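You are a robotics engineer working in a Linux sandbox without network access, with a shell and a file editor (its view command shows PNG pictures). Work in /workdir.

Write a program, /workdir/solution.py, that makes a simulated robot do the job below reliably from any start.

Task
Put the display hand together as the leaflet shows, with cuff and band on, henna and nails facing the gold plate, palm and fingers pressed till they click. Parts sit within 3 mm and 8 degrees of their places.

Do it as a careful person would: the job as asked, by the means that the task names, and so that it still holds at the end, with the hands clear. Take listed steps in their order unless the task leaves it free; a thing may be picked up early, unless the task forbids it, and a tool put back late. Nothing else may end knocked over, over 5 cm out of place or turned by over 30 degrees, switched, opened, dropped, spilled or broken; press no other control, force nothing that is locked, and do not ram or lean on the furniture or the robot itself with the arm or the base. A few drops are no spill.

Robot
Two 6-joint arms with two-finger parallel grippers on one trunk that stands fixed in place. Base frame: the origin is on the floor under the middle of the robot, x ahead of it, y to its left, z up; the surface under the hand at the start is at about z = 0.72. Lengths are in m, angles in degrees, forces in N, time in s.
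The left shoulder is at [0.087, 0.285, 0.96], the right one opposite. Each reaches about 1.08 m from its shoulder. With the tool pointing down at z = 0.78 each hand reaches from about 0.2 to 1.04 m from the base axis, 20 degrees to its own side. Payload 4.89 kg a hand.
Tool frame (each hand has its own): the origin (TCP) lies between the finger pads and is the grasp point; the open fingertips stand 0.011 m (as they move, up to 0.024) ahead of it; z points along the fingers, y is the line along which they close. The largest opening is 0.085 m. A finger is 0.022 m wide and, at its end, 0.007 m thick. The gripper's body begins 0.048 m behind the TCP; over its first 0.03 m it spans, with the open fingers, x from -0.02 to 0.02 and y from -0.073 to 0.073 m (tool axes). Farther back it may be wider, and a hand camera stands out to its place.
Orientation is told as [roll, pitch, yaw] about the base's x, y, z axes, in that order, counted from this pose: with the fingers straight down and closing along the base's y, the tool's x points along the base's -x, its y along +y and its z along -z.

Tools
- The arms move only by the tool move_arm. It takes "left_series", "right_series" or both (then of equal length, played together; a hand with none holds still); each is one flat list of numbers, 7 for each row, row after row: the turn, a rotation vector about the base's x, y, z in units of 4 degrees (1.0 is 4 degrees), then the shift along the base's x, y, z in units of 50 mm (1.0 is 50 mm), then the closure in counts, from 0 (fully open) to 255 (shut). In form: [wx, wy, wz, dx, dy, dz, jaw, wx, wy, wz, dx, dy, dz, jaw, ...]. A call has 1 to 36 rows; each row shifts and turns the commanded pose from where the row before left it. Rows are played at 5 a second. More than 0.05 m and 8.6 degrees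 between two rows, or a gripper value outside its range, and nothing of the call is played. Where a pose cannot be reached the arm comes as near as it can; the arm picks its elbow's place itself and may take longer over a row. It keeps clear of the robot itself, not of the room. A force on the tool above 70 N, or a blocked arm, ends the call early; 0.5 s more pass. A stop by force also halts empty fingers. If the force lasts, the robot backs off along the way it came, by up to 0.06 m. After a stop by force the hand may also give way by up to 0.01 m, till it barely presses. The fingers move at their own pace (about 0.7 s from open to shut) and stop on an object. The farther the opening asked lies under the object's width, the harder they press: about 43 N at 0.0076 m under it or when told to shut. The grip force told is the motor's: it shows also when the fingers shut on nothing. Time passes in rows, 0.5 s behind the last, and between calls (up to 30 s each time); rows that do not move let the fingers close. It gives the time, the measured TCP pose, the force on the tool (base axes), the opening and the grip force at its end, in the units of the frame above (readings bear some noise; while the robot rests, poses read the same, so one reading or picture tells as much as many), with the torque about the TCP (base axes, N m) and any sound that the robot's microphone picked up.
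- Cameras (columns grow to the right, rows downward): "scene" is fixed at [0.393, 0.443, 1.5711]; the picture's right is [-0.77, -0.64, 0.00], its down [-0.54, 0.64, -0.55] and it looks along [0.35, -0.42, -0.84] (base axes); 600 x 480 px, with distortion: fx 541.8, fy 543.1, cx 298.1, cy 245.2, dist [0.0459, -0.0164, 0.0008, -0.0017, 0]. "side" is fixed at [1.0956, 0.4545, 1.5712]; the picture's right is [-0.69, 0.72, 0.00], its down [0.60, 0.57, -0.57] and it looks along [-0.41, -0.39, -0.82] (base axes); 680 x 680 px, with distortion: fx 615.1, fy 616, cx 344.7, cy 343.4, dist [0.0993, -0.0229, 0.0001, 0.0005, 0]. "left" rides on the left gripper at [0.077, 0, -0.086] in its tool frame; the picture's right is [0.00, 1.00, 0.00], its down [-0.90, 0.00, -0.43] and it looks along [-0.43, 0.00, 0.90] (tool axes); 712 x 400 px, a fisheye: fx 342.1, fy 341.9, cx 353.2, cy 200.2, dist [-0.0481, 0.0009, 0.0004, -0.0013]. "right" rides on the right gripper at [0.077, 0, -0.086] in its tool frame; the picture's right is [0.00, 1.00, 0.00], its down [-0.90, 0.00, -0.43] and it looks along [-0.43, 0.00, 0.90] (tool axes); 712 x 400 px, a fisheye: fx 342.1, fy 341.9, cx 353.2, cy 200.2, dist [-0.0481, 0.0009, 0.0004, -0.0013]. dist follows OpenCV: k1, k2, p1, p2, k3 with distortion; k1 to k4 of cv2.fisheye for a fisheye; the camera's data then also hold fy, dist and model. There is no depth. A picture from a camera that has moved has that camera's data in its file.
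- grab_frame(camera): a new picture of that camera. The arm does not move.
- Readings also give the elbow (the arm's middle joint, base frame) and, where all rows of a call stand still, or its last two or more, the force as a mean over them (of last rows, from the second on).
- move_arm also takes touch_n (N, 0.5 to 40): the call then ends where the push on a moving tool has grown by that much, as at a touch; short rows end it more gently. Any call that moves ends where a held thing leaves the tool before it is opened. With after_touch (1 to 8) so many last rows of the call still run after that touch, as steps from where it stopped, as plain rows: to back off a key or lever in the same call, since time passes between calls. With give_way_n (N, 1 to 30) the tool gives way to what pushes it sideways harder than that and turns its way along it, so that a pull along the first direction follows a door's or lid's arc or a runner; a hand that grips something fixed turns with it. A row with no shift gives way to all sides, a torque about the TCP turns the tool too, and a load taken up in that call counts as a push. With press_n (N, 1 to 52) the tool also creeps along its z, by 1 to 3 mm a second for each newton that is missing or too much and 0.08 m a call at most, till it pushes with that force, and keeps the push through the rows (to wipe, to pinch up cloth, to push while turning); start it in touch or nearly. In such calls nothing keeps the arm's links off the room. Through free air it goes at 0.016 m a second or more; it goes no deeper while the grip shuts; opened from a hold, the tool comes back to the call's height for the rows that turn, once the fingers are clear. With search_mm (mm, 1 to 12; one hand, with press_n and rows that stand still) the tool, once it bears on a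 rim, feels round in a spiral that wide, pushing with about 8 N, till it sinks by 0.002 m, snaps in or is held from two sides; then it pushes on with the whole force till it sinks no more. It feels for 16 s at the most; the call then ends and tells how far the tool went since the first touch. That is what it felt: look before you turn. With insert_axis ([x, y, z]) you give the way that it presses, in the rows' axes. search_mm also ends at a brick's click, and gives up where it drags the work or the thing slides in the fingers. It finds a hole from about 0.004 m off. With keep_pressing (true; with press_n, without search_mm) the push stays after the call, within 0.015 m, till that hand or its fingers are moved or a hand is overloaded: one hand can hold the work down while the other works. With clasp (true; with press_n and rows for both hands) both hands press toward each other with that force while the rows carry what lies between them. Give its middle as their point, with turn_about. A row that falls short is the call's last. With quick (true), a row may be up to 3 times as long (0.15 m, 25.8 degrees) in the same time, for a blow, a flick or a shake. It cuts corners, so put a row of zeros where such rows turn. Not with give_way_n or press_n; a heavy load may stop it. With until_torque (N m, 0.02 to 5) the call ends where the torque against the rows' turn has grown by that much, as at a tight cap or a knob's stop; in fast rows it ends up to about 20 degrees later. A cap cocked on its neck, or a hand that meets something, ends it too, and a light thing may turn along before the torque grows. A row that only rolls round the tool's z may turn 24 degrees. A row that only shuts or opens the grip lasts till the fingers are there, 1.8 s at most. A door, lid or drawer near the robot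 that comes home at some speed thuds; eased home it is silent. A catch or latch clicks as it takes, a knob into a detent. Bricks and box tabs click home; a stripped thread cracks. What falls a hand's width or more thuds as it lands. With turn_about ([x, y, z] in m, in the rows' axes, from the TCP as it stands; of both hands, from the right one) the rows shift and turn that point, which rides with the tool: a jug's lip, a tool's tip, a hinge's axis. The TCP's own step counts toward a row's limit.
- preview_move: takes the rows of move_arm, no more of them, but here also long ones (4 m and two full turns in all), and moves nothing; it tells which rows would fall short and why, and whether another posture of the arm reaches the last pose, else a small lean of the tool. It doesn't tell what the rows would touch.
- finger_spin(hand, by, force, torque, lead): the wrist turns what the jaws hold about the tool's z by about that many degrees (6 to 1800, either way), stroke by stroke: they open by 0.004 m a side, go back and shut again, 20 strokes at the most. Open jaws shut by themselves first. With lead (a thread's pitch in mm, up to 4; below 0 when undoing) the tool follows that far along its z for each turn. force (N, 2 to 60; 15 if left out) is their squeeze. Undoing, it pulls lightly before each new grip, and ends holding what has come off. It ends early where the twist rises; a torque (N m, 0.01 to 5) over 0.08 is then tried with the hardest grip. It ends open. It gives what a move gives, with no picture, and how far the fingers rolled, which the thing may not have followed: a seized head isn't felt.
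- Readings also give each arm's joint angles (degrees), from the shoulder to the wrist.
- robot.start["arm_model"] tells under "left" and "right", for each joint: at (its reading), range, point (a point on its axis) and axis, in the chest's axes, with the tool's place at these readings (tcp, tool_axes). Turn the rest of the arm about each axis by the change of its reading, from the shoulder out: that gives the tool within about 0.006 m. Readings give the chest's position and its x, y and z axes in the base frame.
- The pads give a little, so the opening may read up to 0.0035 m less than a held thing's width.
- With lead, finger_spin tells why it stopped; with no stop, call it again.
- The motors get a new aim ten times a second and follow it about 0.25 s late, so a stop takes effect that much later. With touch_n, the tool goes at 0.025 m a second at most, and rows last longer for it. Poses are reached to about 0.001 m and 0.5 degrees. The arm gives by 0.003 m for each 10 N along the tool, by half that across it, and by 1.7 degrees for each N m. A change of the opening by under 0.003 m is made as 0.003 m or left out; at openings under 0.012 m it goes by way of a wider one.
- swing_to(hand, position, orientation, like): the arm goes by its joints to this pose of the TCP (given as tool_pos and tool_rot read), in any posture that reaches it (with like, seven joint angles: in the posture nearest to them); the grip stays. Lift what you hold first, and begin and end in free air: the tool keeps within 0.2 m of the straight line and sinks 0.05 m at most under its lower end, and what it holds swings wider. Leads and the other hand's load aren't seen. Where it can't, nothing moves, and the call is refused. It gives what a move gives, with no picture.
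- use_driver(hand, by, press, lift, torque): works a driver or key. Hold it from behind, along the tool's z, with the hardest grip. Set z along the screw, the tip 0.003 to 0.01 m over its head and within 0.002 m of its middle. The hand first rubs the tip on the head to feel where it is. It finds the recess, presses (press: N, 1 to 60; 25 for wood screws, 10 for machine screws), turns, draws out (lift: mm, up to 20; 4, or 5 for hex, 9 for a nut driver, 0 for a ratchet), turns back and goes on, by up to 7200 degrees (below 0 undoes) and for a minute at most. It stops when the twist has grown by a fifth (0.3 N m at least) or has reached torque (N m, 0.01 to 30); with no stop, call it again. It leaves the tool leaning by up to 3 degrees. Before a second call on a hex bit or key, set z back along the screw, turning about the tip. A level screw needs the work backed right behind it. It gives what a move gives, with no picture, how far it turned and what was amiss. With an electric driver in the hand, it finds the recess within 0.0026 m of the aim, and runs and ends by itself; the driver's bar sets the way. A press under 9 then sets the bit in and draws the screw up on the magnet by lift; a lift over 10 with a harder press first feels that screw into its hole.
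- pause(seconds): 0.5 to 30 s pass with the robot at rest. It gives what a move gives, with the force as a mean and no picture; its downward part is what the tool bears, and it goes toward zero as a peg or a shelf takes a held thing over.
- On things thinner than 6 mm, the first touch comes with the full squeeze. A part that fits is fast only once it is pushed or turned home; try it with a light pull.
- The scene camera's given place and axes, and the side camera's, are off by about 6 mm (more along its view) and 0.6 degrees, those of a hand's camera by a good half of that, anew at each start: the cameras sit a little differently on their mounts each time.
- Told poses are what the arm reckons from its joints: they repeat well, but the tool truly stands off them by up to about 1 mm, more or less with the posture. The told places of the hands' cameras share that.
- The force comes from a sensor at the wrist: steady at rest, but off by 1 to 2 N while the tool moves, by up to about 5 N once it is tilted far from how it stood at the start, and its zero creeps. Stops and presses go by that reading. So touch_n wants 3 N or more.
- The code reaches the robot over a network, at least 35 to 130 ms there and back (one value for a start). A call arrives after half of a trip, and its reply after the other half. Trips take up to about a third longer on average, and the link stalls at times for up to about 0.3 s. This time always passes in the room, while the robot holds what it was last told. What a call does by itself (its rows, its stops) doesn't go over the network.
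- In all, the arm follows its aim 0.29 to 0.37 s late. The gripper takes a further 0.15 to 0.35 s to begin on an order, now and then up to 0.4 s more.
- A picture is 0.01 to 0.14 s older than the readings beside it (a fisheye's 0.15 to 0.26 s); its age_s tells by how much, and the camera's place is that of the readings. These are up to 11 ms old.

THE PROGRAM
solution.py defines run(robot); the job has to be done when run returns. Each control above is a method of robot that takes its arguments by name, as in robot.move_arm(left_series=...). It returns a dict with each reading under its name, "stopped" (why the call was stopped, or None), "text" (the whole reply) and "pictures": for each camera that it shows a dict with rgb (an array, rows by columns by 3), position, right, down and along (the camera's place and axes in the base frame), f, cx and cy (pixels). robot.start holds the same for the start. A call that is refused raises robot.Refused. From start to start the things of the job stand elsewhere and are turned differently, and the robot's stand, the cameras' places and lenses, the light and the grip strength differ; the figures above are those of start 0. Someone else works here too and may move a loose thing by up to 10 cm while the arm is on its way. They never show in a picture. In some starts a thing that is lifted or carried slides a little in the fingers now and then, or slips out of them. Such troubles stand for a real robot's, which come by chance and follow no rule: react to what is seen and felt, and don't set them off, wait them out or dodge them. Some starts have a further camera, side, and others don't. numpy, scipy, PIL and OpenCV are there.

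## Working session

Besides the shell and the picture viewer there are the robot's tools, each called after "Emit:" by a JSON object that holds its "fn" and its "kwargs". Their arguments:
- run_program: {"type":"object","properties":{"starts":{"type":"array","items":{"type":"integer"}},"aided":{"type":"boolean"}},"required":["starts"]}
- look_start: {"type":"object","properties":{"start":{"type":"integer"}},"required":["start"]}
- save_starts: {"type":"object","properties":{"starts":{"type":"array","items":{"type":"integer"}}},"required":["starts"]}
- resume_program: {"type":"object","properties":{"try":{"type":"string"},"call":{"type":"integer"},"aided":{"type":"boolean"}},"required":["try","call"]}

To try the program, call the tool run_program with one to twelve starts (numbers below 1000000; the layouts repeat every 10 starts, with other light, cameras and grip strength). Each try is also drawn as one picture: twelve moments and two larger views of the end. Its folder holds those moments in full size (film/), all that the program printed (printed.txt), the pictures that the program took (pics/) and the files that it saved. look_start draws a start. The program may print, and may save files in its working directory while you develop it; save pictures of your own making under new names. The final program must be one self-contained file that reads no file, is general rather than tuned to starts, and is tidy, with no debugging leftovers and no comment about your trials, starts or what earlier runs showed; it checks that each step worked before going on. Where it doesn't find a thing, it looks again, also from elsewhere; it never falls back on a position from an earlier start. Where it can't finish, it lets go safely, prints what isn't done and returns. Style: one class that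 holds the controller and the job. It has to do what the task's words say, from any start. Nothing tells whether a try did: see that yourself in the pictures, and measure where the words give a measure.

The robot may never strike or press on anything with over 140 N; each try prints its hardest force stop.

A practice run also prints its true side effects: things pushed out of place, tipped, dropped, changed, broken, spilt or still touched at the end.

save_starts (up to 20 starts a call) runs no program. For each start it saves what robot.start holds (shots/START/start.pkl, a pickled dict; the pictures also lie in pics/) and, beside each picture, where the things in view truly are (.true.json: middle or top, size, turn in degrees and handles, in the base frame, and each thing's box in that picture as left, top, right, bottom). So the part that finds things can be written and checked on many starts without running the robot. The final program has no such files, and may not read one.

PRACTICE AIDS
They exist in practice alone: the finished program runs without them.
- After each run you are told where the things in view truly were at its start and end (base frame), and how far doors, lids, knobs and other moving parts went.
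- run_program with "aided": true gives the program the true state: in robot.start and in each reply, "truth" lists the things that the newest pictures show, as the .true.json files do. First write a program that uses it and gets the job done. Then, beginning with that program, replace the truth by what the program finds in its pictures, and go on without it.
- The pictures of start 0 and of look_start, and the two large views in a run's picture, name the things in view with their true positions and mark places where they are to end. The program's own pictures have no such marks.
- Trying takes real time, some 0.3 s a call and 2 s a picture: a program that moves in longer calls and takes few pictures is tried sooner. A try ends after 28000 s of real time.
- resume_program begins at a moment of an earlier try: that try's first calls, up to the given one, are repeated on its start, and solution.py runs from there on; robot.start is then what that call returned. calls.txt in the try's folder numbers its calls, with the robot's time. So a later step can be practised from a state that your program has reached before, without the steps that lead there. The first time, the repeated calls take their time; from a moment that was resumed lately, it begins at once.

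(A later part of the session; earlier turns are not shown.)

```bash
cd /workdir; cat src/a_head.py src/b_init.py src/k_job.py src/z_run.py
```

```text
"""Puts the display hand together: cuff, palm, thumb, four fingers, band.

The hand cameras calibrate themselves, and parts are found and measured by fitting their shapes to the pictures'
edges. The left arm sets the stand where both arms reach it, fetches the parts and watches from the side; the right
arm fits them from above and presses them home. After any trouble the table is surveyed anew and the step repeated.

Poses are 4 x 4 matrices in metres. In a part's own frame z is up, -y faces the gold plate, and the thumb is at -x.
"""
from functools import partial
from itertools import combinations, islice, product
from types import SimpleNamespace as Record

import cv2
import numpy as np
from numpy.linalg import inv, norm
from scipy.optimize import least_squares, linear_sum_assignment
from scipy.spatial import cKDTree
from scipy.spatial.transform import Rotation

MM = 0.001
X, Y, Z = np.eye(3)
HANDS = ("left", "right")
TRIES = 7
FIXED = 0.01  # the slack of a measure that a fit is not to change

# The robot: the left arm's foot (the right arm is its mirror image), and the opening for some closure counts.
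ARM_FOOT = np.array([0.06, 0.42, 0.96])
MIRROR = {"left": np.eye(4), "right": np.diag([1.0, -1, 1, 1])}
OPENINGS, CLOSURES = (0, 0.0089, 0.0185, 0.0318, 0.0522, 0.0725, 0.0851), (255, 230, 200, 160, 100, 40, 0)
WIDE = 0.085

# The kit's shapes in mm. A finger has a length, a bend, a seat on the palm (x, z) and a hue of its nail (degrees).
FINGERS = {
    "thumb": Record(length=59, bend=20, seat=(-56, 30), nail=-15),
    "index": Record(length=73, bend=0, seat=(-31.5, 78), nail=15),
    "middle": Record(length=82, bend=0, seat=(-10.5, 78), nail=165),
    "ring": Record(length=76, bend=0, seat=(10.5, 78), nail=65),
    "little": Record(length=61, bend=0, seat=(31.5, 78), nail=55),
}
PARTS, HOOPS = ("cuff", "palm", *FINGERS, "band"), ("cuff", "band")
PALM_OUTLINE = [(23, 0), (36, 18), (43, 46), (43, 78), (-43, 78),
                (-43, 30), (-67.5, 30), (-65.8, 19), (-42, 7), (-23, 0)]
NAIL_SIZE, NAIL_PLACE = (5.55, 3, 9.5), (0, -4.45, 0.25)
WOOD_HUE = (0.12, -0.2)
BARE, WOOD, MARK, METAL, LIT = range(5)

# How wide things are in the jaws; how high (mm) an upright one is pinched, and how far the pads reach below that.
WIDTHS = {"stand": 0.0467, "cuff": 0.06, "band": 0.0215, "post": 0.02, "palm": 0.024, "collar": 0.018, "shaft": 0.015}
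HOLDS = {"stand": (53, 13), "palm": (62, 15), "cuff": (9, 7), "band": (4.5, 3.3), "post": (-4, 4)}

# Heights: of the board's felt, of the band's post on it, of the stand's base, of a part that hangs over its support.
FELT, POST, BASE, HOVER = 0.007, 0.01, 0.02, 0.016
RIM = 0.012  # the width of the board's wooden rim

# Both arms work well on the stand near BENCH, and on a loose part near SHELF.
BENCH, SHELF = (0.46, 0.27), (0.56, 0.1)

# The spots of the table that each camera looks at for an overview: x, y, and the azimuth and dip of its view.
# Once the display hand is rising on the bench, the right camera also looks behind it.
SIGHTS = {
    "left": [(0.45, 0.25, -70, 80), (0.45, -0.02, -125, 65), (0.62, -0.02, -90, 85), (0.75, -0.1, -100, 60),
             (0.95, -0.08, -55, 60), (1.0, 0.1, -15, 68), (0.72, 0.03, 0, 62), (0.72, 0.2, 30, 80)],
    "right": [(0.7, -0.05, 10, 55), (0.7, -0.15, -40, 55), (0.65, -0.12, -85, 65), (0.6, 0, 0, 85),
              (0.55, 0.05, 80, 75)],
}
BEHIND = [(0.48, 0.24, 105, 60), (0.44, 0.24, 60, 60)]

# Pictures are mapped onto this part of the table, in cells of this size, at two heights.
WORK_AREA = ((0.22, -0.26), (1.22, 0.44))
CELL = 0.002
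SLICES = (0.013, 0.05)


def unit(v):
    v = np.asarray(v, float)
    return v / (norm(v, axis=-1, keepdims=True) + 1e-12)


def frame(origin, z, x):
    """The pose at origin whose z axis is z and whose x axis comes nearest to x."""
    z = unit(z)
    y = unit(np.cross(z, x))
    pose = np.eye(4)
    pose[:3] = np.column_stack([np.cross(y, z), y, z, origin])
    return pose


def shift(by):
    pose = np.eye(4)
    pose[:3, 3] = by
    return pose


def turn(degrees, about=(0, 0, 0)):
    """The turn by a rotation vector, given in degrees, about a point."""
    pose = np.eye(4)
    pose[:3, :3] = Rotation.from_rotvec(degrees, degrees=True).as_matrix()
    pose[:3, 3] = about - pose[:3, :3] @ about
    return pose


def turn_between(a, b):
    return Rotation.from_matrix(b[:3, :3] @ a[:3, :3].T).as_rotvec(degrees=True)


def apply(pose, points):
    return np.asarray(points) @ pose[:3, :3].T + pose[:3, 3]


def heading(azimuth, dip=0):
    azimuth, dip = np.radians([azimuth, dip])
    return np.array([np.cos(azimuth) * np.cos(dip), np.sin(azimuth) * np.cos(dip), -np.sin(dip)])


class DisplayHand:
    """The controller and the job."""

    def __init__(self, robot):
        self.robot = robot
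        self.reading = robot.start
        self.shapes = self.kit()
        self.cube = self.mesh([self.block((0, 0, 0), (1, 1, 1))]).triangles / MM
        self.closure = dict.fromkeys(HANDS, 0.0)
        self.held = dict.fromkeys(HANDS)
        self.mounts = {hand: inv(self.tool(hand)) @ self.told_camera(robot.start["pictures"][hand]) for hand in HANDS}
        self.corrections = {hand: np.eye(4) for hand in HANDS}
        self.gains = {hand: np.ones(3, np.float32) for hand in HANDS}
        self.table = 0.72
        self.poses = {}
        self.pegs = []
        self.board = None
        self.leaflet = self.clutter = np.zeros((0, 4))
        self.fitted = {}
        self.tries = 0
        self.chance = np.random.default_rng(0)
        self.clicked = False

    # ---- Fitting the parts ----

    def seat(self, name):
        """The part that this one sits on, and the pose that it has there."""
        if name in FINGERS:
            support, (x, z) = "palm", FINGERS[name].seat
        else:
            support, x, z = {"cuff": ("stand", 0, 20), "palm": ("stand", 0, 66), "band": ("ring", 0, 16)}[name]
        return support, frame(apply(self.place(support), (x * MM, 0, z * MM)), Z, self.poses["stand"][:3, 0])

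    def side_views(self, point, distance=0.15):
        """Two pictures of a point by the left camera, from either side of where the gold plate faces."""
        back = self.poses["stand"][:3, 1]
        azimuth = np.degrees(np.arctan2(back[1], back[0]))
        nearer = np.copysign(28, np.cross(back, self.tool("left")[:3, 2])[2])
        self.grip("left", WIDE)
        return [self.look_at("left", point, azimuth + aside, 20, distance, 0.02, 18) for aside in (nearer, -nearer)]

    def watch(self, support, focus, point):
        """Side views of a point, each shifted so that it shows the support around the focus where it is known to be.

        They also tell if the stand has slid.
        """
        views, load = self.side_views(point), self.held["right"]
        held = [apply(self.tool("right") @ load.pose, self.shapes[load.name].triangles)] if load else []
        body = "palm" if "palm" in self.fitted else "stand"
        pose, share = self.fit(self.shapes[body], self.place(body), views, (4, 4, FIXED, FIXED, FIXED, 0.3),
                               (14, 8, 5, 3), self.screens([body]) + held)
        self.log("watch", body, pose, share, (pose - self.place(body))[:3, 3] / MM)
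        if share < 0.3:
            raise RuntimeError(f"the {body} is not where it was")
        self.poses["stand"] = pose @ inv(self.place(body)) @ self.poses["stand"]
        for view in views:
            pose, share = self.fit(self.shapes[support], self.place(support), [view], (1, 1, 1, FIXED, FIXED, FIXED),
                                   (5, 3), self.screens([support]) + held, focus)
            self.log("register", support, (pose - self.place(support))[:3, 3] / MM, share)
            correction = self.place(support) @ inv(pose)
            view.pose, view.screens = correction @ view.pose, apply(correction, view.screens)
        return views

    def align(self, name, height):
        """Brings the part in the right hand to hang over the top of its support, which is this high over its seat."""
        load = self.held["right"]

        def hover():
            seat = self.seat(name)[1]
            if self.shapes[name].round:
                seat = frame(seat[:3, 3], Z, (frame(seat[:3, 3], -Z, seat[:3, 0]) @ load.pose)[:3, 0])
            return shift((height + HOVER) * Z) @ seat

        if self.miss("right", hover() @ inv(load.pose)) > 0.02:
            self.park("left")
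            self.travel("right", shift(0.015 * Z) @ hover() @ inv(load.pose), 0.04)
        self.settle("right", hover() @ inv(load.pose))
        for _ in range(4):
            top = hover()[:3, 3] - HOVER * Z
            views = self.watch(self.seat(name)[0], top, top + 0.03 * Z)
            pose = self.refit("right", views)
            self.log("align", name, (pose - hover())[:3, 3] / MM, turn_between(hover(), pose))
            load.pose = inv(self.tool("right")) @ pose
            self.settle("right", hover() @ inv(load.pose))
            if norm((pose - hover())[:3, 3]) < 2.5 * MM and norm(turn_between(hover(), pose)[:2]) < 3:
                break

    def lower_on(self, name):
        """Lowers the part in the right hand onto its seat, and lets go of it."""
        load, height = self.held["right"], {"cuff": 0.058, "band": 0.06}.get(name, 0.012)
        self.clicked = False
        for x, y in ((0, 0), (0, 0), (0, 0.8), (0, -0.8), (0.8, 0), (-0.8, 0)):
            self.align(name, height)
            goal = shift((x * MM, y * MM, 0.003 - HOVER)) @ self.tool("right")
            if self.glide("right", goal, 0.004, touch_n=5):
                self.settle("right", goal)
                self.nudge("right", -height * Z, 0.0015, touch_n=5)
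            short = (self.tool("right") @ load.pose - self.seat(name)[1])[2, 3]
            self.log("lowered", name, short / MM, self.force("right"), self.reading["stopped"])
            if short < (0.045 if name == "band" else 0.007):
                self.poses[name] = self.let_go("right", 0.01)
                return self.nudge("right", (height + 0.03 - short) * Z)
            self.nudge("right", (height + HOVER - short) * Z)
        raise RuntimeError(f"the {name} doesn't go onto its seat")

    def find_on_seat(self, name):
        """Looks for a part on its seat, and notes its pose if it is there."""
        shape, (support, seat) = self.shapes[name], self.seat(name)
        self.poses.setdefault(name, seat)
        views = self.watch(support, seat[:3, 3], apply(seat, (*shape.middle[:2], shape.high[2])))
        seat = self.seat(name)[1]
        pose, share = self.fit(shape, seat, views, (2, 2, 2, FIXED, FIXED, 8), screens=self.screens([name]))
        agreement = 1
        if name in FINGERS:
            pose, agreement = self.face_nail(name, pose, views)
        self.log("seated", name, pose, share, agreement, (pose - seat)[:3, 3] / MM, turn_between(seat, pose))
        if share > 0.37 and agreement > 0.25:
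            self.poses[name] = frame(pose[:3, 3], Z, pose[:3, 0])
            return True
        if norm((self.poses[name] - seat)[:3, 3]) < 0.01:
            del self.poses[name]
        return False

    def inspect(self, name):
        """Measures a part on its seat. Returns how far it is shifted (mm) and turned (degrees) from there."""
        if not self.find_on_seat(name):
            raise RuntimeError(f"the {name} is not to be seen on its seat")
        pose, seat = self.poses[name], self.seat(name)[1]
        return (pose - seat)[:3, 3] / MM, turn_between(seat, pose)

    def turn_nail(self, name):
        """Turns a finger on its pin, while it is still loose, till the nail faces the gold plate."""
        for _ in range(10):
            astray = self.inspect(name)[1][2]
            if abs(astray) < 2.5:
                return
            start, end = (self.seat(name)[1] @ turn(side * np.clip(astray / 2, -15, 15) * Z) @ self.fitting_grasp(name)
                          for side in (1, -1))
            self.grip("right", WIDTHS["shaft"] + 0.01)
            self.travel("right", shift(0.04 * Z) @ start)
            self.glide("right", start, 0.005, touch_n=6)
            self.settle("right", start)
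            self.take_hold("right", name, self.poses[name], WIDTHS["shaft"])
            self.glide("right", end)
            self.poses[name] = self.let_go("right", 0.01)
            self.nudge("right", 0.04 * Z)
        raise RuntimeError(f"the {name}'s nail doesn't come to face the plate")

    def press_home(self, name):
        """Presses on a part with the shut fingertips, harder and harder, till it clicks."""
        x = {"palm": 0, "thumb": -0.013}.get(name, 0.004)
        place = (x, 0, self.shapes[name].high[2] + self.tip(0))
        touch = self.seat(name)[1] @ frame(place, -Z, self.fitting_grasp(name)[:3, 0])
        self.travel("right", shift(0.015 * Z) @ touch)
        self.grip("right", 0)
        rest = self.force("right")[2]
        self.glide("right", shift(-0.003 * Z) @ touch, 0.002, touch_n=5)
        for _ in range(20):
            if self.clicked or self.force("right")[2] - rest > 52 or self.miss("right", touch) > 0.005:
                break
            self.nudge("right", -2.5 * MM * Z)
            self.log("push", self.force("right"), (self.tool("right") - touch)[:3, 3] / MM, self.reading.get("heard"))
        self.nudge("right", 0.05 * Z, 0.005)
        if not self.clicked:
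            raise RuntimeError(f"the {name} doesn't click")

    def mount(self, name):
        """Fits a part and checks it. After some trouble it may be on its seat already."""
        if name in self.poses and not self.clicked and not self.on_bench():
            (self.push_back if "palm" in self.fitted else self.set_up_stand)()
        if not (self.tries and self.find_on_seat(name)):
            self.take(name)
            self.lower_on(name)
        if name not in HOOPS and not self.clicked:
            (self.turn_nail if name in FINGERS else self.inspect)(name)
            self.press_home(name)
        off, turned = map(norm, self.inspect(name))
        if off > 3 or turned > 8:
            raise RuntimeError(f"the {name} sits {off:.1f} mm and {turned:.0f} degrees off its place")
        self.fitted[name] = inv(self.poses["stand"]) @ self.poses.pop(name)
        self.clicked = False

    # ---- The job ----

    def first_look(self):
        for hand in HANDS:
            self.nudge(hand, max(0.001, self.table + 0.33 - self.tool(hand)[2, 3]) * Z)
        points = []
        for hand in HANDS[::-1]:
            views = self.overview(hand, SIGHTS[hand])
            points.append(self.calibrate(hand, views))
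            self.balance(hand, views)
        self.leaflet = self.find_leaflet(np.vstack(points))
        self.survey(views)

    def on_bench(self):
        return norm(self.middle("stand")[:2] - BENCH) < 0.05 and self.poses["stand"][1, 1] < -0.99

    def set_up_stand(self):
        """Clears the bench and sets the stand on it, gold plate to the left."""
        for name in PARTS:
            if name not in self.fitted and norm(self.middle(name)[:2] - BENCH) < 0.14:
                self.carry_near(name)
        for _ in range(4):
            if not self.on_bench():
                self.carry_near("stand")
            self.grip("left", WIDE)
            views = [self.look_at("left", self.middle("stand") - 0.02 * Z, -90, 45, 0.22, 0.03, 10)]
            self.confirm("stand", views)
            if self.face_plate(views) and self.on_bench():
                return
        raise RuntimeError("the stand doesn't come onto the bench")

    def push_stand(self, side, way):
        """Pushes the stand by a side of its base, with the open fingers of a hand that has the room."""
        for hand, lean, roll in product(HANDS, (0.55, 0.3, 0.1), (1, -1)):
            touch = frame(side + 0.01 * (Z - unit(way)), lean * unit(way) - Z, roll * Z) @ shift(-self.tip(WIDE) * Z)
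            start, end = shift(-0.015 * unit(way)) @ touch, shift(way) @ touch
            stops = ((start, ()), (shift(0.025 * Z) @ touch, ()), (end, ["stand"]))
            if all(self.room(hand, stop, WIDE, self.things(but)) > 3 * MM for stop, but in stops):
                self.park(self.other(hand))
                self.grip(hand, WIDE)
                if self.reach(hand, shift(0.05 * Z) @ start):
                    self.glide(hand, start, 0.005, touch_n=7)
                    self.glide(hand, end, 0.005, touch_n=30)
                    self.poses["stand"] = shift((self.tool(hand) - touch)[:3, 3] * [1, 1, 0]) @ self.poses["stand"]
                    self.glide(hand, self.tool(hand) @ shift(-0.08 * Z))
                    return

    def push_back(self):
        """Brings the stand, with the hand on it, back onto the bench."""
        for axis in (Y, X, Y):
            stand = self.poses["stand"]
            off = (stand[:2, :3] @ axis) @ (stand[:2, 3] - BENCH)
            if abs(off) > 0.03:
                side = apply(stand, np.sign(off) * axis * self.shapes["stand"].high)
                self.push_stand(side, -off * (stand[:3, :3] @ axis) * [1, 1, 0])

    def lay_out(self):
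        """Sets the stand up, and fetches what the built hand would bar the way to."""
        self.set_up_stand()
        for name in (*FINGERS, "band"):
            if self.stretch("left", self.middle(name)) > 0.88:
                self.carry_near(name)

    def free_hands(self):
        """Backs both hands off whatever they were at, and sets down what they carry."""
        self.call("pause", seconds=1.5)
        for hand in HANDS[::-1]:
            load = self.held[hand]
            if load and (load.name in self.poses or self.held[self.other(hand)]):
                self.held[hand] = None
            if not self.held[hand] and self.closure[hand] == CLOSURES[0] and self.width(hand) > 0.003:
                self.grip(hand, self.width(hand) + 0.01)
            if self.tool(hand)[2, 3] < self.table + 0.3:
                self.nudge(hand, -0.07 * self.tool(hand)[:3, 2], touch_n=15)
        for hand in HANDS:
            if self.held[hand]:
                self.put_away(hand)

    def withdraw(self):
        for hand in HANDS:
            self.park(hand)

    def attempt(self, step, *recovery):
        """Tries a step till it works, with the recovery between the tries. Tells whether it did."""
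        for self.tries in range(TRIES):
            try:
                for action in (*recovery, step) if self.tries else (step,):
                    action()
                return True
            except (RuntimeError, self.robot.Refused) as trouble:
                print(f"Trouble: {trouble}.")
                self.log("TROUBLE", trouble)
        return False

    def run(self):
        steps = {"finding the parts": self.first_look, "laying them out": self.lay_out,
                 **{f"fitting the {name}": partial(self.mount, name) for name in PARTS}}
        for title, step in list(steps.items()):
            if not self.attempt(step, self.free_hands, self.withdraw, self.survey):
                print(f"Not done: {', '.join(steps)}.")
                self.attempt(self.free_hands)
                break
            del steps[title]
        self.attempt(self.withdraw, self.free_hands)

    def log(self, *items):
        pass


def run(robot):
    DisplayHand(robot).run()
```

```bash
cd /workdir; cat src/i_handle.py
```

```text
    # ---- Picking up, setting down, handing over ----

    def place(self, name):
        if name not in self.placed():
            raise RuntimeError(f"the {name} is not to be seen")
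        return self.placed()[name]

    def middle(self, name):
        return apply(self.place(name), self.shapes[name].middle)

    def upright(self, name):
        return self.place(name)[2, 2] > 0.9

    def confirm(self, name, views):
        """Measures a part anew. The last view must show it about where it was."""
        shape, screens = self.shapes[name], self.screens([name])
        pose, _ = self.fit(shape, self.poses[name], views, (4, 4, 0.5, 1.5, 1.5, 5), screens=screens)
        _, share = self.fit(shape, pose, views[-1:], (1,) * 6, (3,), screens)
        self.log("confirm", name, pose, share)
        if share < 0.35:
            raise RuntimeError(f"the {name} is not where it was")
        if name in FINGERS:
            rolled, agreement = self.face_nail(name, pose, views)
            pose = rolled if agreement > 0.5 and shape.round else pose
        self.poses[name] = self.rested(name, pose)

    def pinch(self, contact, across, up, lean, depth, width):
        """The tool's pose to close across a contact point, with the pads' lowest corner this deep under it."""
        cos, sin = np.cos(np.radians(lean)), abs(np.sin(np.radians(lean)))
        aside = max(0.011 - depth / (cos + sin), 0) * min(abs(lean) / 35, 1)
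        back = (depth - (0.011 - aside) * sin) / cos
        return (frame(contact, -up, np.cross(up, across)) @ turn(lean * Y)
                @ shift((np.sign(lean) * aside, 0, back - self.tip(width))))

    @staticmethod
    def fitting_grasp(name):
        """How the right hand holds the palm or a finger to fit it: the tool's pose in the part's frame."""
        if name == "palm":
            return frame((0.024, 0, 0.071), -Z, X)
        if name == "thumb":
            return frame((-0.01, 0, 0.054), -Z, -X)
        return frame((FINGERS[name].length - 3) * MM * Z, -Z, X)

    def grasps(self, name, for_fitting):
        """Ways to take a part where it is, each with a cost. A direct one leaves room for the fitting grasp."""
        pose = self.place(name)
        if for_fitting and name not in HOOPS:
            width = WIDTHS.get(name, WIDTHS["shaft"])
            yield Record(pose=pose @ self.fitting_grasp(name), width=width, opening=width + 0.018, cost=0, direct=True)
        elif self.upright(name):
            height, depth = HOLDS.get(name, (45, 10))
            width = WIDTHS.get(name, WIDTHS["shaft"])
            flat = name in ("palm", "thumb")
            leans = [0] if for_fitting else [0, 10, -10, 20, -20, 30, -30, 38, -38, 46, -46]
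            for yaw, lean in product(range(90, 450, 180 if flat else 15), leans):
                across = pose[:3, :3] @ heading(yaw)
                grasp = self.pinch(apply(pose, height * MM * Z), across, pose[:3, 2], lean, depth * MM, width)
                yield Record(pose=grasp, width=width, opening=width + 0.016, cost=abs(lean) / 10, direct=for_fitting)
        elif name == "palm":
            up = pose[:3, 1] * np.sign(pose[2, 1])
            for x, side, lean in product((-0.021, 0, 0.021), (1, -1), (0, 10, -10, 25, -25)):
                contact, direct = apply(pose, (x, 0, 0.039)) + 0.008 * up, x < 0 and abs(lean) <= 10
                grasp = self.pinch(contact, side * pose[:3, 2], up, lean, 0.004, 0.078)
                yield Record(pose=grasp, width=0.078, opening=WIDE, cost=abs(lean) / 5, direct=direct)
        elif name in FINGERS:
            ways = product((8, 3, 13, 30, 40, 50), (1, -1), (0, 15, 30, -10, -25, -40, 45), (0.014, 0.007))
            for place, side, lean, spare in ways:
                width = WIDTHS["collar" if place < 16 else "shaft"]
                bone = pose @ turn(-FINGERS[name].bend * (place > 16) * Y, 0.016 * Z)
                axis, direct = bone[:3, 2], place < 16 and -10 <= lean <= 30
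                across = unit(np.cross(Z, axis))
                grasp = self.pinch(apply(bone, place * MM * Z), side * across, np.cross(axis, across), -side * lean,
                                   width / 2 - 0.002, width)
                cost = abs(place - 8) / 6 + abs(lean) / 15 + (spare < 0.01) + 0.5 * (grasp[:3, 0] @ axis > 0)
                yield Record(pose=grasp, width=width, opening=width + spare, cost=cost, direct=direct)

    def room_above(self, hand, pose, grasp, balls):
        """The least gap on the way straight down to a pose and while the jaws close there."""
        gap = self.room(hand, pose, grasp.width, balls)
        for rise in (0, 0.015, 0.04, 0.1):
            if gap > 0:
                gap = min(gap, self.room(hand, shift(rise * Z) @ pose, grasp.opening, balls))
        return gap

    def free_grasps(self, hand, name, for_fitting=False):
        """The grasps that the hand can make: first the roomy ones by their cost, then the tight ones."""
        balls, ranked, tight = self.things([name, "post"] if name == "band" else [name]), [], []
        for grasp in self.grasps(name, for_fitting):
            posture = self.posture(hand, grasp.pose)
            if posture:
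                grasp.hand = hand
                grasp.cost += (posture.wrist[2] / 150) ** 2 + 3 * (not grasp.direct)
                grasp.cost += 0.4 * self.tries * self.chance.random()
                ranked.append(grasp)
        for grasp in sorted(ranked, key=lambda grasp: grasp.cost):
            grasp.gap = self.room_above(hand, grasp.pose, grasp, balls)
            if grasp.gap > 3 * MM:
                yield grasp
            elif grasp.gap > 0:
                tight.append(grasp)
        yield from sorted(tight, key=lambda grasp: -grasp.gap)

    def take_hold(self, hand, name, pose, width):
        """Closes the jaws on a part that is at this pose."""
        self.grip(hand, 0)
        self.log("hold", name, self.width(hand), self.force(hand))
        if abs(self.width(hand) - width) > 0.004:
            raise RuntimeError(f"the {hand} hand has no proper hold of the {name}")
        self.held[hand] = Record(name=name, pose=inv(self.tool(hand)) @ pose, width=self.width(hand))

    def let_go(self, hand, spare=0.014):
        load, self.held[hand] = self.held[hand], None
        pose = self.tool(hand) @ load.pose
        self.grip(hand, load.width + spare)
        return pose

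    def pick(self, name, grasp):
        """Comes down over a part, measuring it twice on the way, grips it and lifts it."""
        hand = grasp.hand
        self.park(self.other(hand))
        self.grip(hand, grasp.opening)
        expected, goal, views = self.poses[name], grasp.pose, []
        for rise in (0.1, 0.04):
            self.travel(hand, shift(rise * Z) @ goal)
            views.append(self.look(hand))
            self.confirm(name, views)
            pose = self.poses[name]
            if self.shapes[name].round and not (self.upright(name) and grasp.direct):
                pose = frame(pose[:3, 3], pose[:3, 2], expected[:3, 0])
            goal = pose @ inv(expected) @ grasp.pose
        self.settle(hand, shift(0.035 * Z) @ goal)
        self.glide(hand, goal, 0.004, touch_n=7)
        if self.miss(hand, goal) > 0.003:
            raise RuntimeError(f"something is in the way over the {name}")
        self.take_hold(hand, name, self.poses[name], grasp.width)
        if not self.nudge(hand, 0.03 * Z, 0.005, touch_n=30 if name == "stand" else 6):
            self.glide(hand, goal)
            raise RuntimeError(f"the {name} doesn't come loose")
        self.note_holder(name)
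        del self.poses[name]

    def levelled(self, name, pose):
        """The resting pose, over the origin, that comes nearest to how a part is turned now."""
        if name in FINGERS and name != "thumb" and abs(pose[2, 2]) < 0.7:
            up = unit(pose[2, :3] * [1, 1, 0]) - 0.035 * Z
        else:
            up = max((rest[2, :3] for rest, _ in self.rests(name)), key=lambda up: up @ pose[2, :3])
        level = np.eye(4)
        level[:3, :3] = Rotation.align_vectors([Z], [pose[:3, :3] @ up])[0].as_matrix() @ pose[:3, :3]
        level = level @ shift(-self.shapes[name].middle)
        return shift(-apply(level, self.shapes[name].skin)[:, 2].min() * Z) @ level

    def free_places(self, name, pose):
        """Clear resting poses for a part in reach of both arms; the bench is kept for the stand."""
        level = self.levelled(name, pose)
        radius = norm(apply(level, self.shapes[name].skin)[:, :2], axis=1).max()
        spots = np.pad(self.grid((0.3, -0.05), (0.8, 0.34), 0.02).reshape(-1, 2), ((0, 0), (0, 1)))
        gaps = cKDTree(self.things([name])[:, :2]).query(spots[:, :2])[0] - radius
        costs = from_bench = norm(spots[:, :2] - BENCH, axis=1)
        clear = (gaps > 0.025) & (self.stretch("right", spots) < 0.83)
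        if name != "stand":
            clear &= from_bench > radius + 0.14
            costs = norm(spots[:, :2] - SHELF, axis=1) - 5 * np.minimum(gaps, 0.06)
        spots = spots[clear][np.argsort(costs[clear])]
        facing = 180 - np.degrees(np.arctan2(level[1, 0], level[0, 0]))
        for yaw, spot in product((0, 45, -45, 90, -90, 135, -135, 180), spots[:20:5]):
            yield shift(spot + self.level(name, spot) * Z) @ turn((facing + yaw) * Z) @ level

    def set_down(self, hand, goal):
        name = self.held[hand].name
        goal = goal @ inv(self.held[hand].pose)
        self.travel(hand, shift(0.05 * Z) @ goal, 0.04)
        self.glide(hand, shift(-0.01 * Z) @ goal, 0.002, touch_n=5)
        self.log("set_down", name, (self.tool(hand) - goal)[:3, 3] / MM)
        self.poses[name] = self.rested(name, self.let_go(hand))
        self.nudge(hand, 0.08 * Z)

    def carry_near(self, name):
        """Brings a part to where both hands can work on it."""
        grasps = self.fetching_grasps(name, 30)
        pose, balls = self.poses[name], self.things([name])
        for goal, grasp in product(self.free_places(name, pose), grasps):
            if self.room_above(grasp.hand, goal @ inv(pose) @ grasp.pose, grasp, balls) > 3 * MM:
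                self.pick(name, grasp)
                return self.set_down(grasp.hand, goal)
        raise RuntimeError(f"no way to bring the {name} near")

    def put_away(self, hand):
        """Sets down what a hand holds at any clear place."""
        load, balls = self.held[hand], self.things()
        grasp = Record(width=load.width, opening=load.width + 0.014)
        self.park(self.other(hand))
        for goal in self.free_places(load.name, frame((0, 0, 0), -Z, -X) @ load.pose):
            if self.room_above(hand, goal @ inv(load.pose), grasp, balls) > 3 * MM:
                return self.set_down(hand, goal)
        raise RuntimeError(f"no place to set the {load.name} down")

    def meeting_places(self, name):
        """Poses in the air where the right hand can take what the left one holds, the easiest first."""
        load, grasp, balls = self.held["left"], self.fitting_grasp(name), self.things()
        ranked = []
        for x, y, height, azimuth, dip, roll in product((0.56, 0.63), (0.03, 0.1), (0.15, 0.2), range(-180, -29, 30),
                                                        (-15, -35, -55), range(0, 360, 30)):
            pose = frame((x, y, self.table + height), heading(azimuth, dip), Z) @ turn(roll * Z)
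            postures = [self.posture("left", pose @ inv(load.pose)), self.posture("right", pose @ grasp)]
            if all(postures):
                strain = sum(norm((posture.wrist - (0, 90, 0)) / (60, 50, 130)) ** 4 for posture in postures)
                ranked.append((strain + 4 * height, pose))
        for _, pose in sorted(ranked, key=lambda each: each[0])[:300]:
            giving, taking = pose @ inv(load.pose), pose @ grasp
            left = np.vstack([balls, self.arm_balls("left", giving, load.width)])
            if (all(self.room("left", giving @ shift(-back * Z), WIDE, balls, load, 0.04) > 0.02
                    and self.room("right", taking @ shift(-back * Z), WIDE, balls, None, 0.04) > 0.02
                    for back in (0, 0.07)) and self.room("right", taking @ shift(-0.03 * Z), 0.04, left) > 0.005):
                yield pose

    def hand_over(self, name):
        """The right hand takes the palm or a finger from the left one, the way it is to be fitted."""
        shape, load, grasp = self.shapes[name], self.held["left"], self.fitting_grasp(name)
        width = WIDTHS.get(name, WIDTHS["shaft"])
        self.grip("right", width + 0.03)
        for _ in range(3):
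            for pose in islice(self.meeting_places(name), 0, 40, 8):
                if (self.reach("left", pose @ inv(load.pose), 0.04)
                        and self.reach("right", pose @ grasp @ shift(-0.06 * Z), 0.04)):
                    break
            else:
                break
            views = [self.look(hand) for hand in HANDS]
            pose = self.refit("left", views)
            if name in FINGERS:
                pose, agreement = self.face_nail(name, pose, views)
                self.log("nail", name, agreement, turn_between(self.tool("left") @ load.pose, pose) @ pose[:3, 2])
            load.pose = inv(self.tool("left")) @ pose
            if not self.reach("right", pose @ grasp @ shift(-0.042 * Z), 0.04):
                self.park("right")
                continue
            views[1] = self.look("right")
            pose, _ = self.fit(shape, pose, views[1:], (1, 1, 1, 0.3, 0.3, 0.3), (5, 3))
            if name in FINGERS:
                pose, agreement = self.face_nail(name, pose, views[1:])
                self.log("nail", name, agreement, turn_between(self.tool("left") @ load.pose, pose) @ pose[:3, 2])
            self.grip("right", width + 0.016)
            self.glide("right", pose @ grasp, 0.005, touch_n=8)
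            if self.miss("right", pose @ grasp) > 0.004:
                raise RuntimeError(f"the right hand met the {name} on its way")
            self.settle("right", pose @ grasp)
            self.take_hold("right", name, pose, width)
            self.let_go("left")
            return self.glide("left", self.tool("left") @ shift(-0.07 * Z))
        raise RuntimeError(f"no place to hand the {name} over")

    def refit(self, hand, views):
        """Measures the part in a hand, which may have slid or swung in the jaws."""
        load, tool = self.held[hand], self.tool(hand)
        swings, slack = (7, -7, 16, -16), (5,) * 6
        if load.name == "band":
            # The pads hide most of the band, but they also keep it level and midway between them.
            swings, slack, load.pose[1, 3] = (), (2, FIXED, 2, FIXED, FIXED, FIXED), 0
        guesses = [tool @ load.pose @ shift(slide * Z) for slide in (0, 0.007, -0.007)]
        guesses += [tool @ turn(swing * Y, 0.016 * Z) @ load.pose for swing in swings]
        shape, screens = self.shapes[load.name], self.screens()
        fits = [self.fit(shape, guess, views, slack, (12, 8, 5, 3), screens) for guess in guesses]
        pose, share = fits[np.argmax([share + 0.03 * (number == 0) for number, (_, share) in enumerate(fits)])]
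        self.log("refit", load.name, pose, np.array([each[1] for each in fits]), (pose - tool @ load.pose)[:3, 3] / MM)
        if share < 0.3:
            raise RuntimeError(f"the {load.name} is not to be made out in the {hand} hand")
        return pose

    def take(self, name):
        """Gets a part into the right hand, the way it is to be fitted."""
        for _ in range(4):
            grasp = next(self.free_grasps("right", name, True), None) if self.upright(name) else None
            if grasp:
                return self.pick(name, grasp)
            grasp = self.fetching_grasps(name, 1)[0]
            if grasp.direct and grasp.hand == "left":
                self.pick(name, grasp)
                return self.hand_over(name)
            self.carry_near(name)
        raise RuntimeError(f"no way to take the {name}")

    # ---- Getting at a part that lies too far away or too close to something ----

    def fetching_grasps(self, name, count):
        """Some grasps, by the left hand if it can; till there is one, the part is drawn nearer and into the open."""
        for _ in range(8):
            for hand in HANDS:
                grasps = list(islice(self.free_grasps(hand, name), count))
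                if grasps:
                    return grasps
            stroke = next((stroke for hand in HANDS for stroke in self.strokes(hand, name)), None)
            if stroke:
                self.drag(*stroke)
            elif self.stretch("left", self.middle(name)) > 1 and self.off_board(self.middle(name)) < 0:
                self.pull_board()
            else:
                break
            self.survey()
        raise RuntimeError(f"the {name} stays out of reach")

    def presses(self, hand, skin, balls):
        """Points on top of a part, each with a pose in which the shut fingertips can press on it."""
        top = skin[skin[:, 2] > skin[:, 2].max() - 1.5 * MM]
        cover = cKDTree(top).query_ball_point(top, 0.008, return_length=True)
        top = top[cover > 0.6 * cover.max()]
        for contact in top[::len(top) // 150 + 1]:
            for aside, lean in product((0, 60, -60, 120, -120, 180), (0, 35, 43, 50, -35)):
                pose = self.pinch(contact, heading(self.bearing(hand, contact) + 90 + aside), Z, -lean, 0, 0)
                if all(self.room(hand, shift(rise * Z) @ pose, 0, balls) > 2 * MM for rise in (0.03, 0)):
                    yield contact, pose
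                    break

    def strokes(self, hand, name):
        """Ways to drag a part under the fingertips, the best first: the hand, its pose as it touches, and the shift."""
        skin, balls = apply(self.place(name), self.shapes[name].skin), self.things([name])
        around = balls[(balls[:, 2] > self.level(name, skin).max() + MM) & (balls[:, 2] < skin[:, 2].max() + 0.01)]
        low, tall = cKDTree(around[:, :2]), cKDTree(balls[balls[:, 2] > self.table + 0.04, :2])
        presses = list(self.presses(hand, skin, balls))

        def unease(way):
            gap, headroom = (tree.query((skin + way)[::4, :2])[0].min() for tree in (low, tall))
            far = max(self.stretch("left", skin.mean(0) + way) - 0.85, 0)
            return far + 0.3 * max(0.03 - gap, 0) + 0.3 * max(0.08 - headroom, 0), gap

        before, tightest = unease(np.zeros(3))
        ranked = []
        for azimuth in range(0, 360, 10):
            for length in np.arange(0.005, 0.125, 0.005):
                after, gap = unease(length * heading(azimuth))
                if gap < min(tightest - MM, 0.005):
                    break
                for contact, pose in presses:
                    off_centre = norm((contact - skin.mean(0) - 0.012 * heading(azimuth))[:2])
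                    gain = before - after - length * (0.05 + 300 * off_centre * length)
                    ranked.append((gain, pose, length * heading(azimuth)))
        for gain, pose, way in sorted(ranked, key=lambda each: -each[0])[:2000]:
            stops = (shift(share * way + rise * Z) @ pose for share, rise in product((1, 0.5), (0, 0.03)))
            if gain > MM and all(self.room(hand, stop, 0, balls) > 2 * MM for stop in stops):
                yield hand, pose, way

    def drag(self, hand, pose, way):
        self.park(self.other(hand))
        self.grip(hand, 0)
        self.travel(hand, shift(0.03 * Z) @ pose)
        self.glide(hand, shift(-0.005 * Z) @ pose, 0.002, touch_n=4)
        self.log("drag", (self.tool(hand) - pose)[:3, 3] / MM, way / MM, self.force(hand))
        self.nudge(hand, -0.004 * Z)
        self.nudge(hand, way, 0.005)
        self.log("dragged", (self.tool(hand) - pose)[:3, 3] / MM, self.force(hand))
        self.nudge(hand, 0.035 * Z)

    def pull_board(self):
        """Draws the board a little nearer by the band's post, without taking it out of its place."""
        leeway = 0.042 - norm((self.board.pose - self.board.home)[:3, 3])
        grasp = next(self.free_grasps("left", "post"), None)
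        if leeway < 0.005 or not grasp:
            raise RuntimeError("the board can't be drawn nearer")
        self.park("right")
        self.grip("left", grasp.opening)
        self.travel("left", shift(0.04 * Z) @ grasp.pose)
        self.glide("left", grasp.pose, 0.004, touch_n=7)
        self.take_hold("left", "post", self.poses["post"], grasp.width)
        self.nudge("left", -leeway * heading(self.bearing("left", grasp.pose[:3, 3]) - 8), 0.003)
        self.log("pulled", leeway, (self.tool("left") - grasp.pose)[:3, 3] / MM, self.force("left"))
        self.let_go("left")
        self.nudge("left", 0.05 * Z)
```

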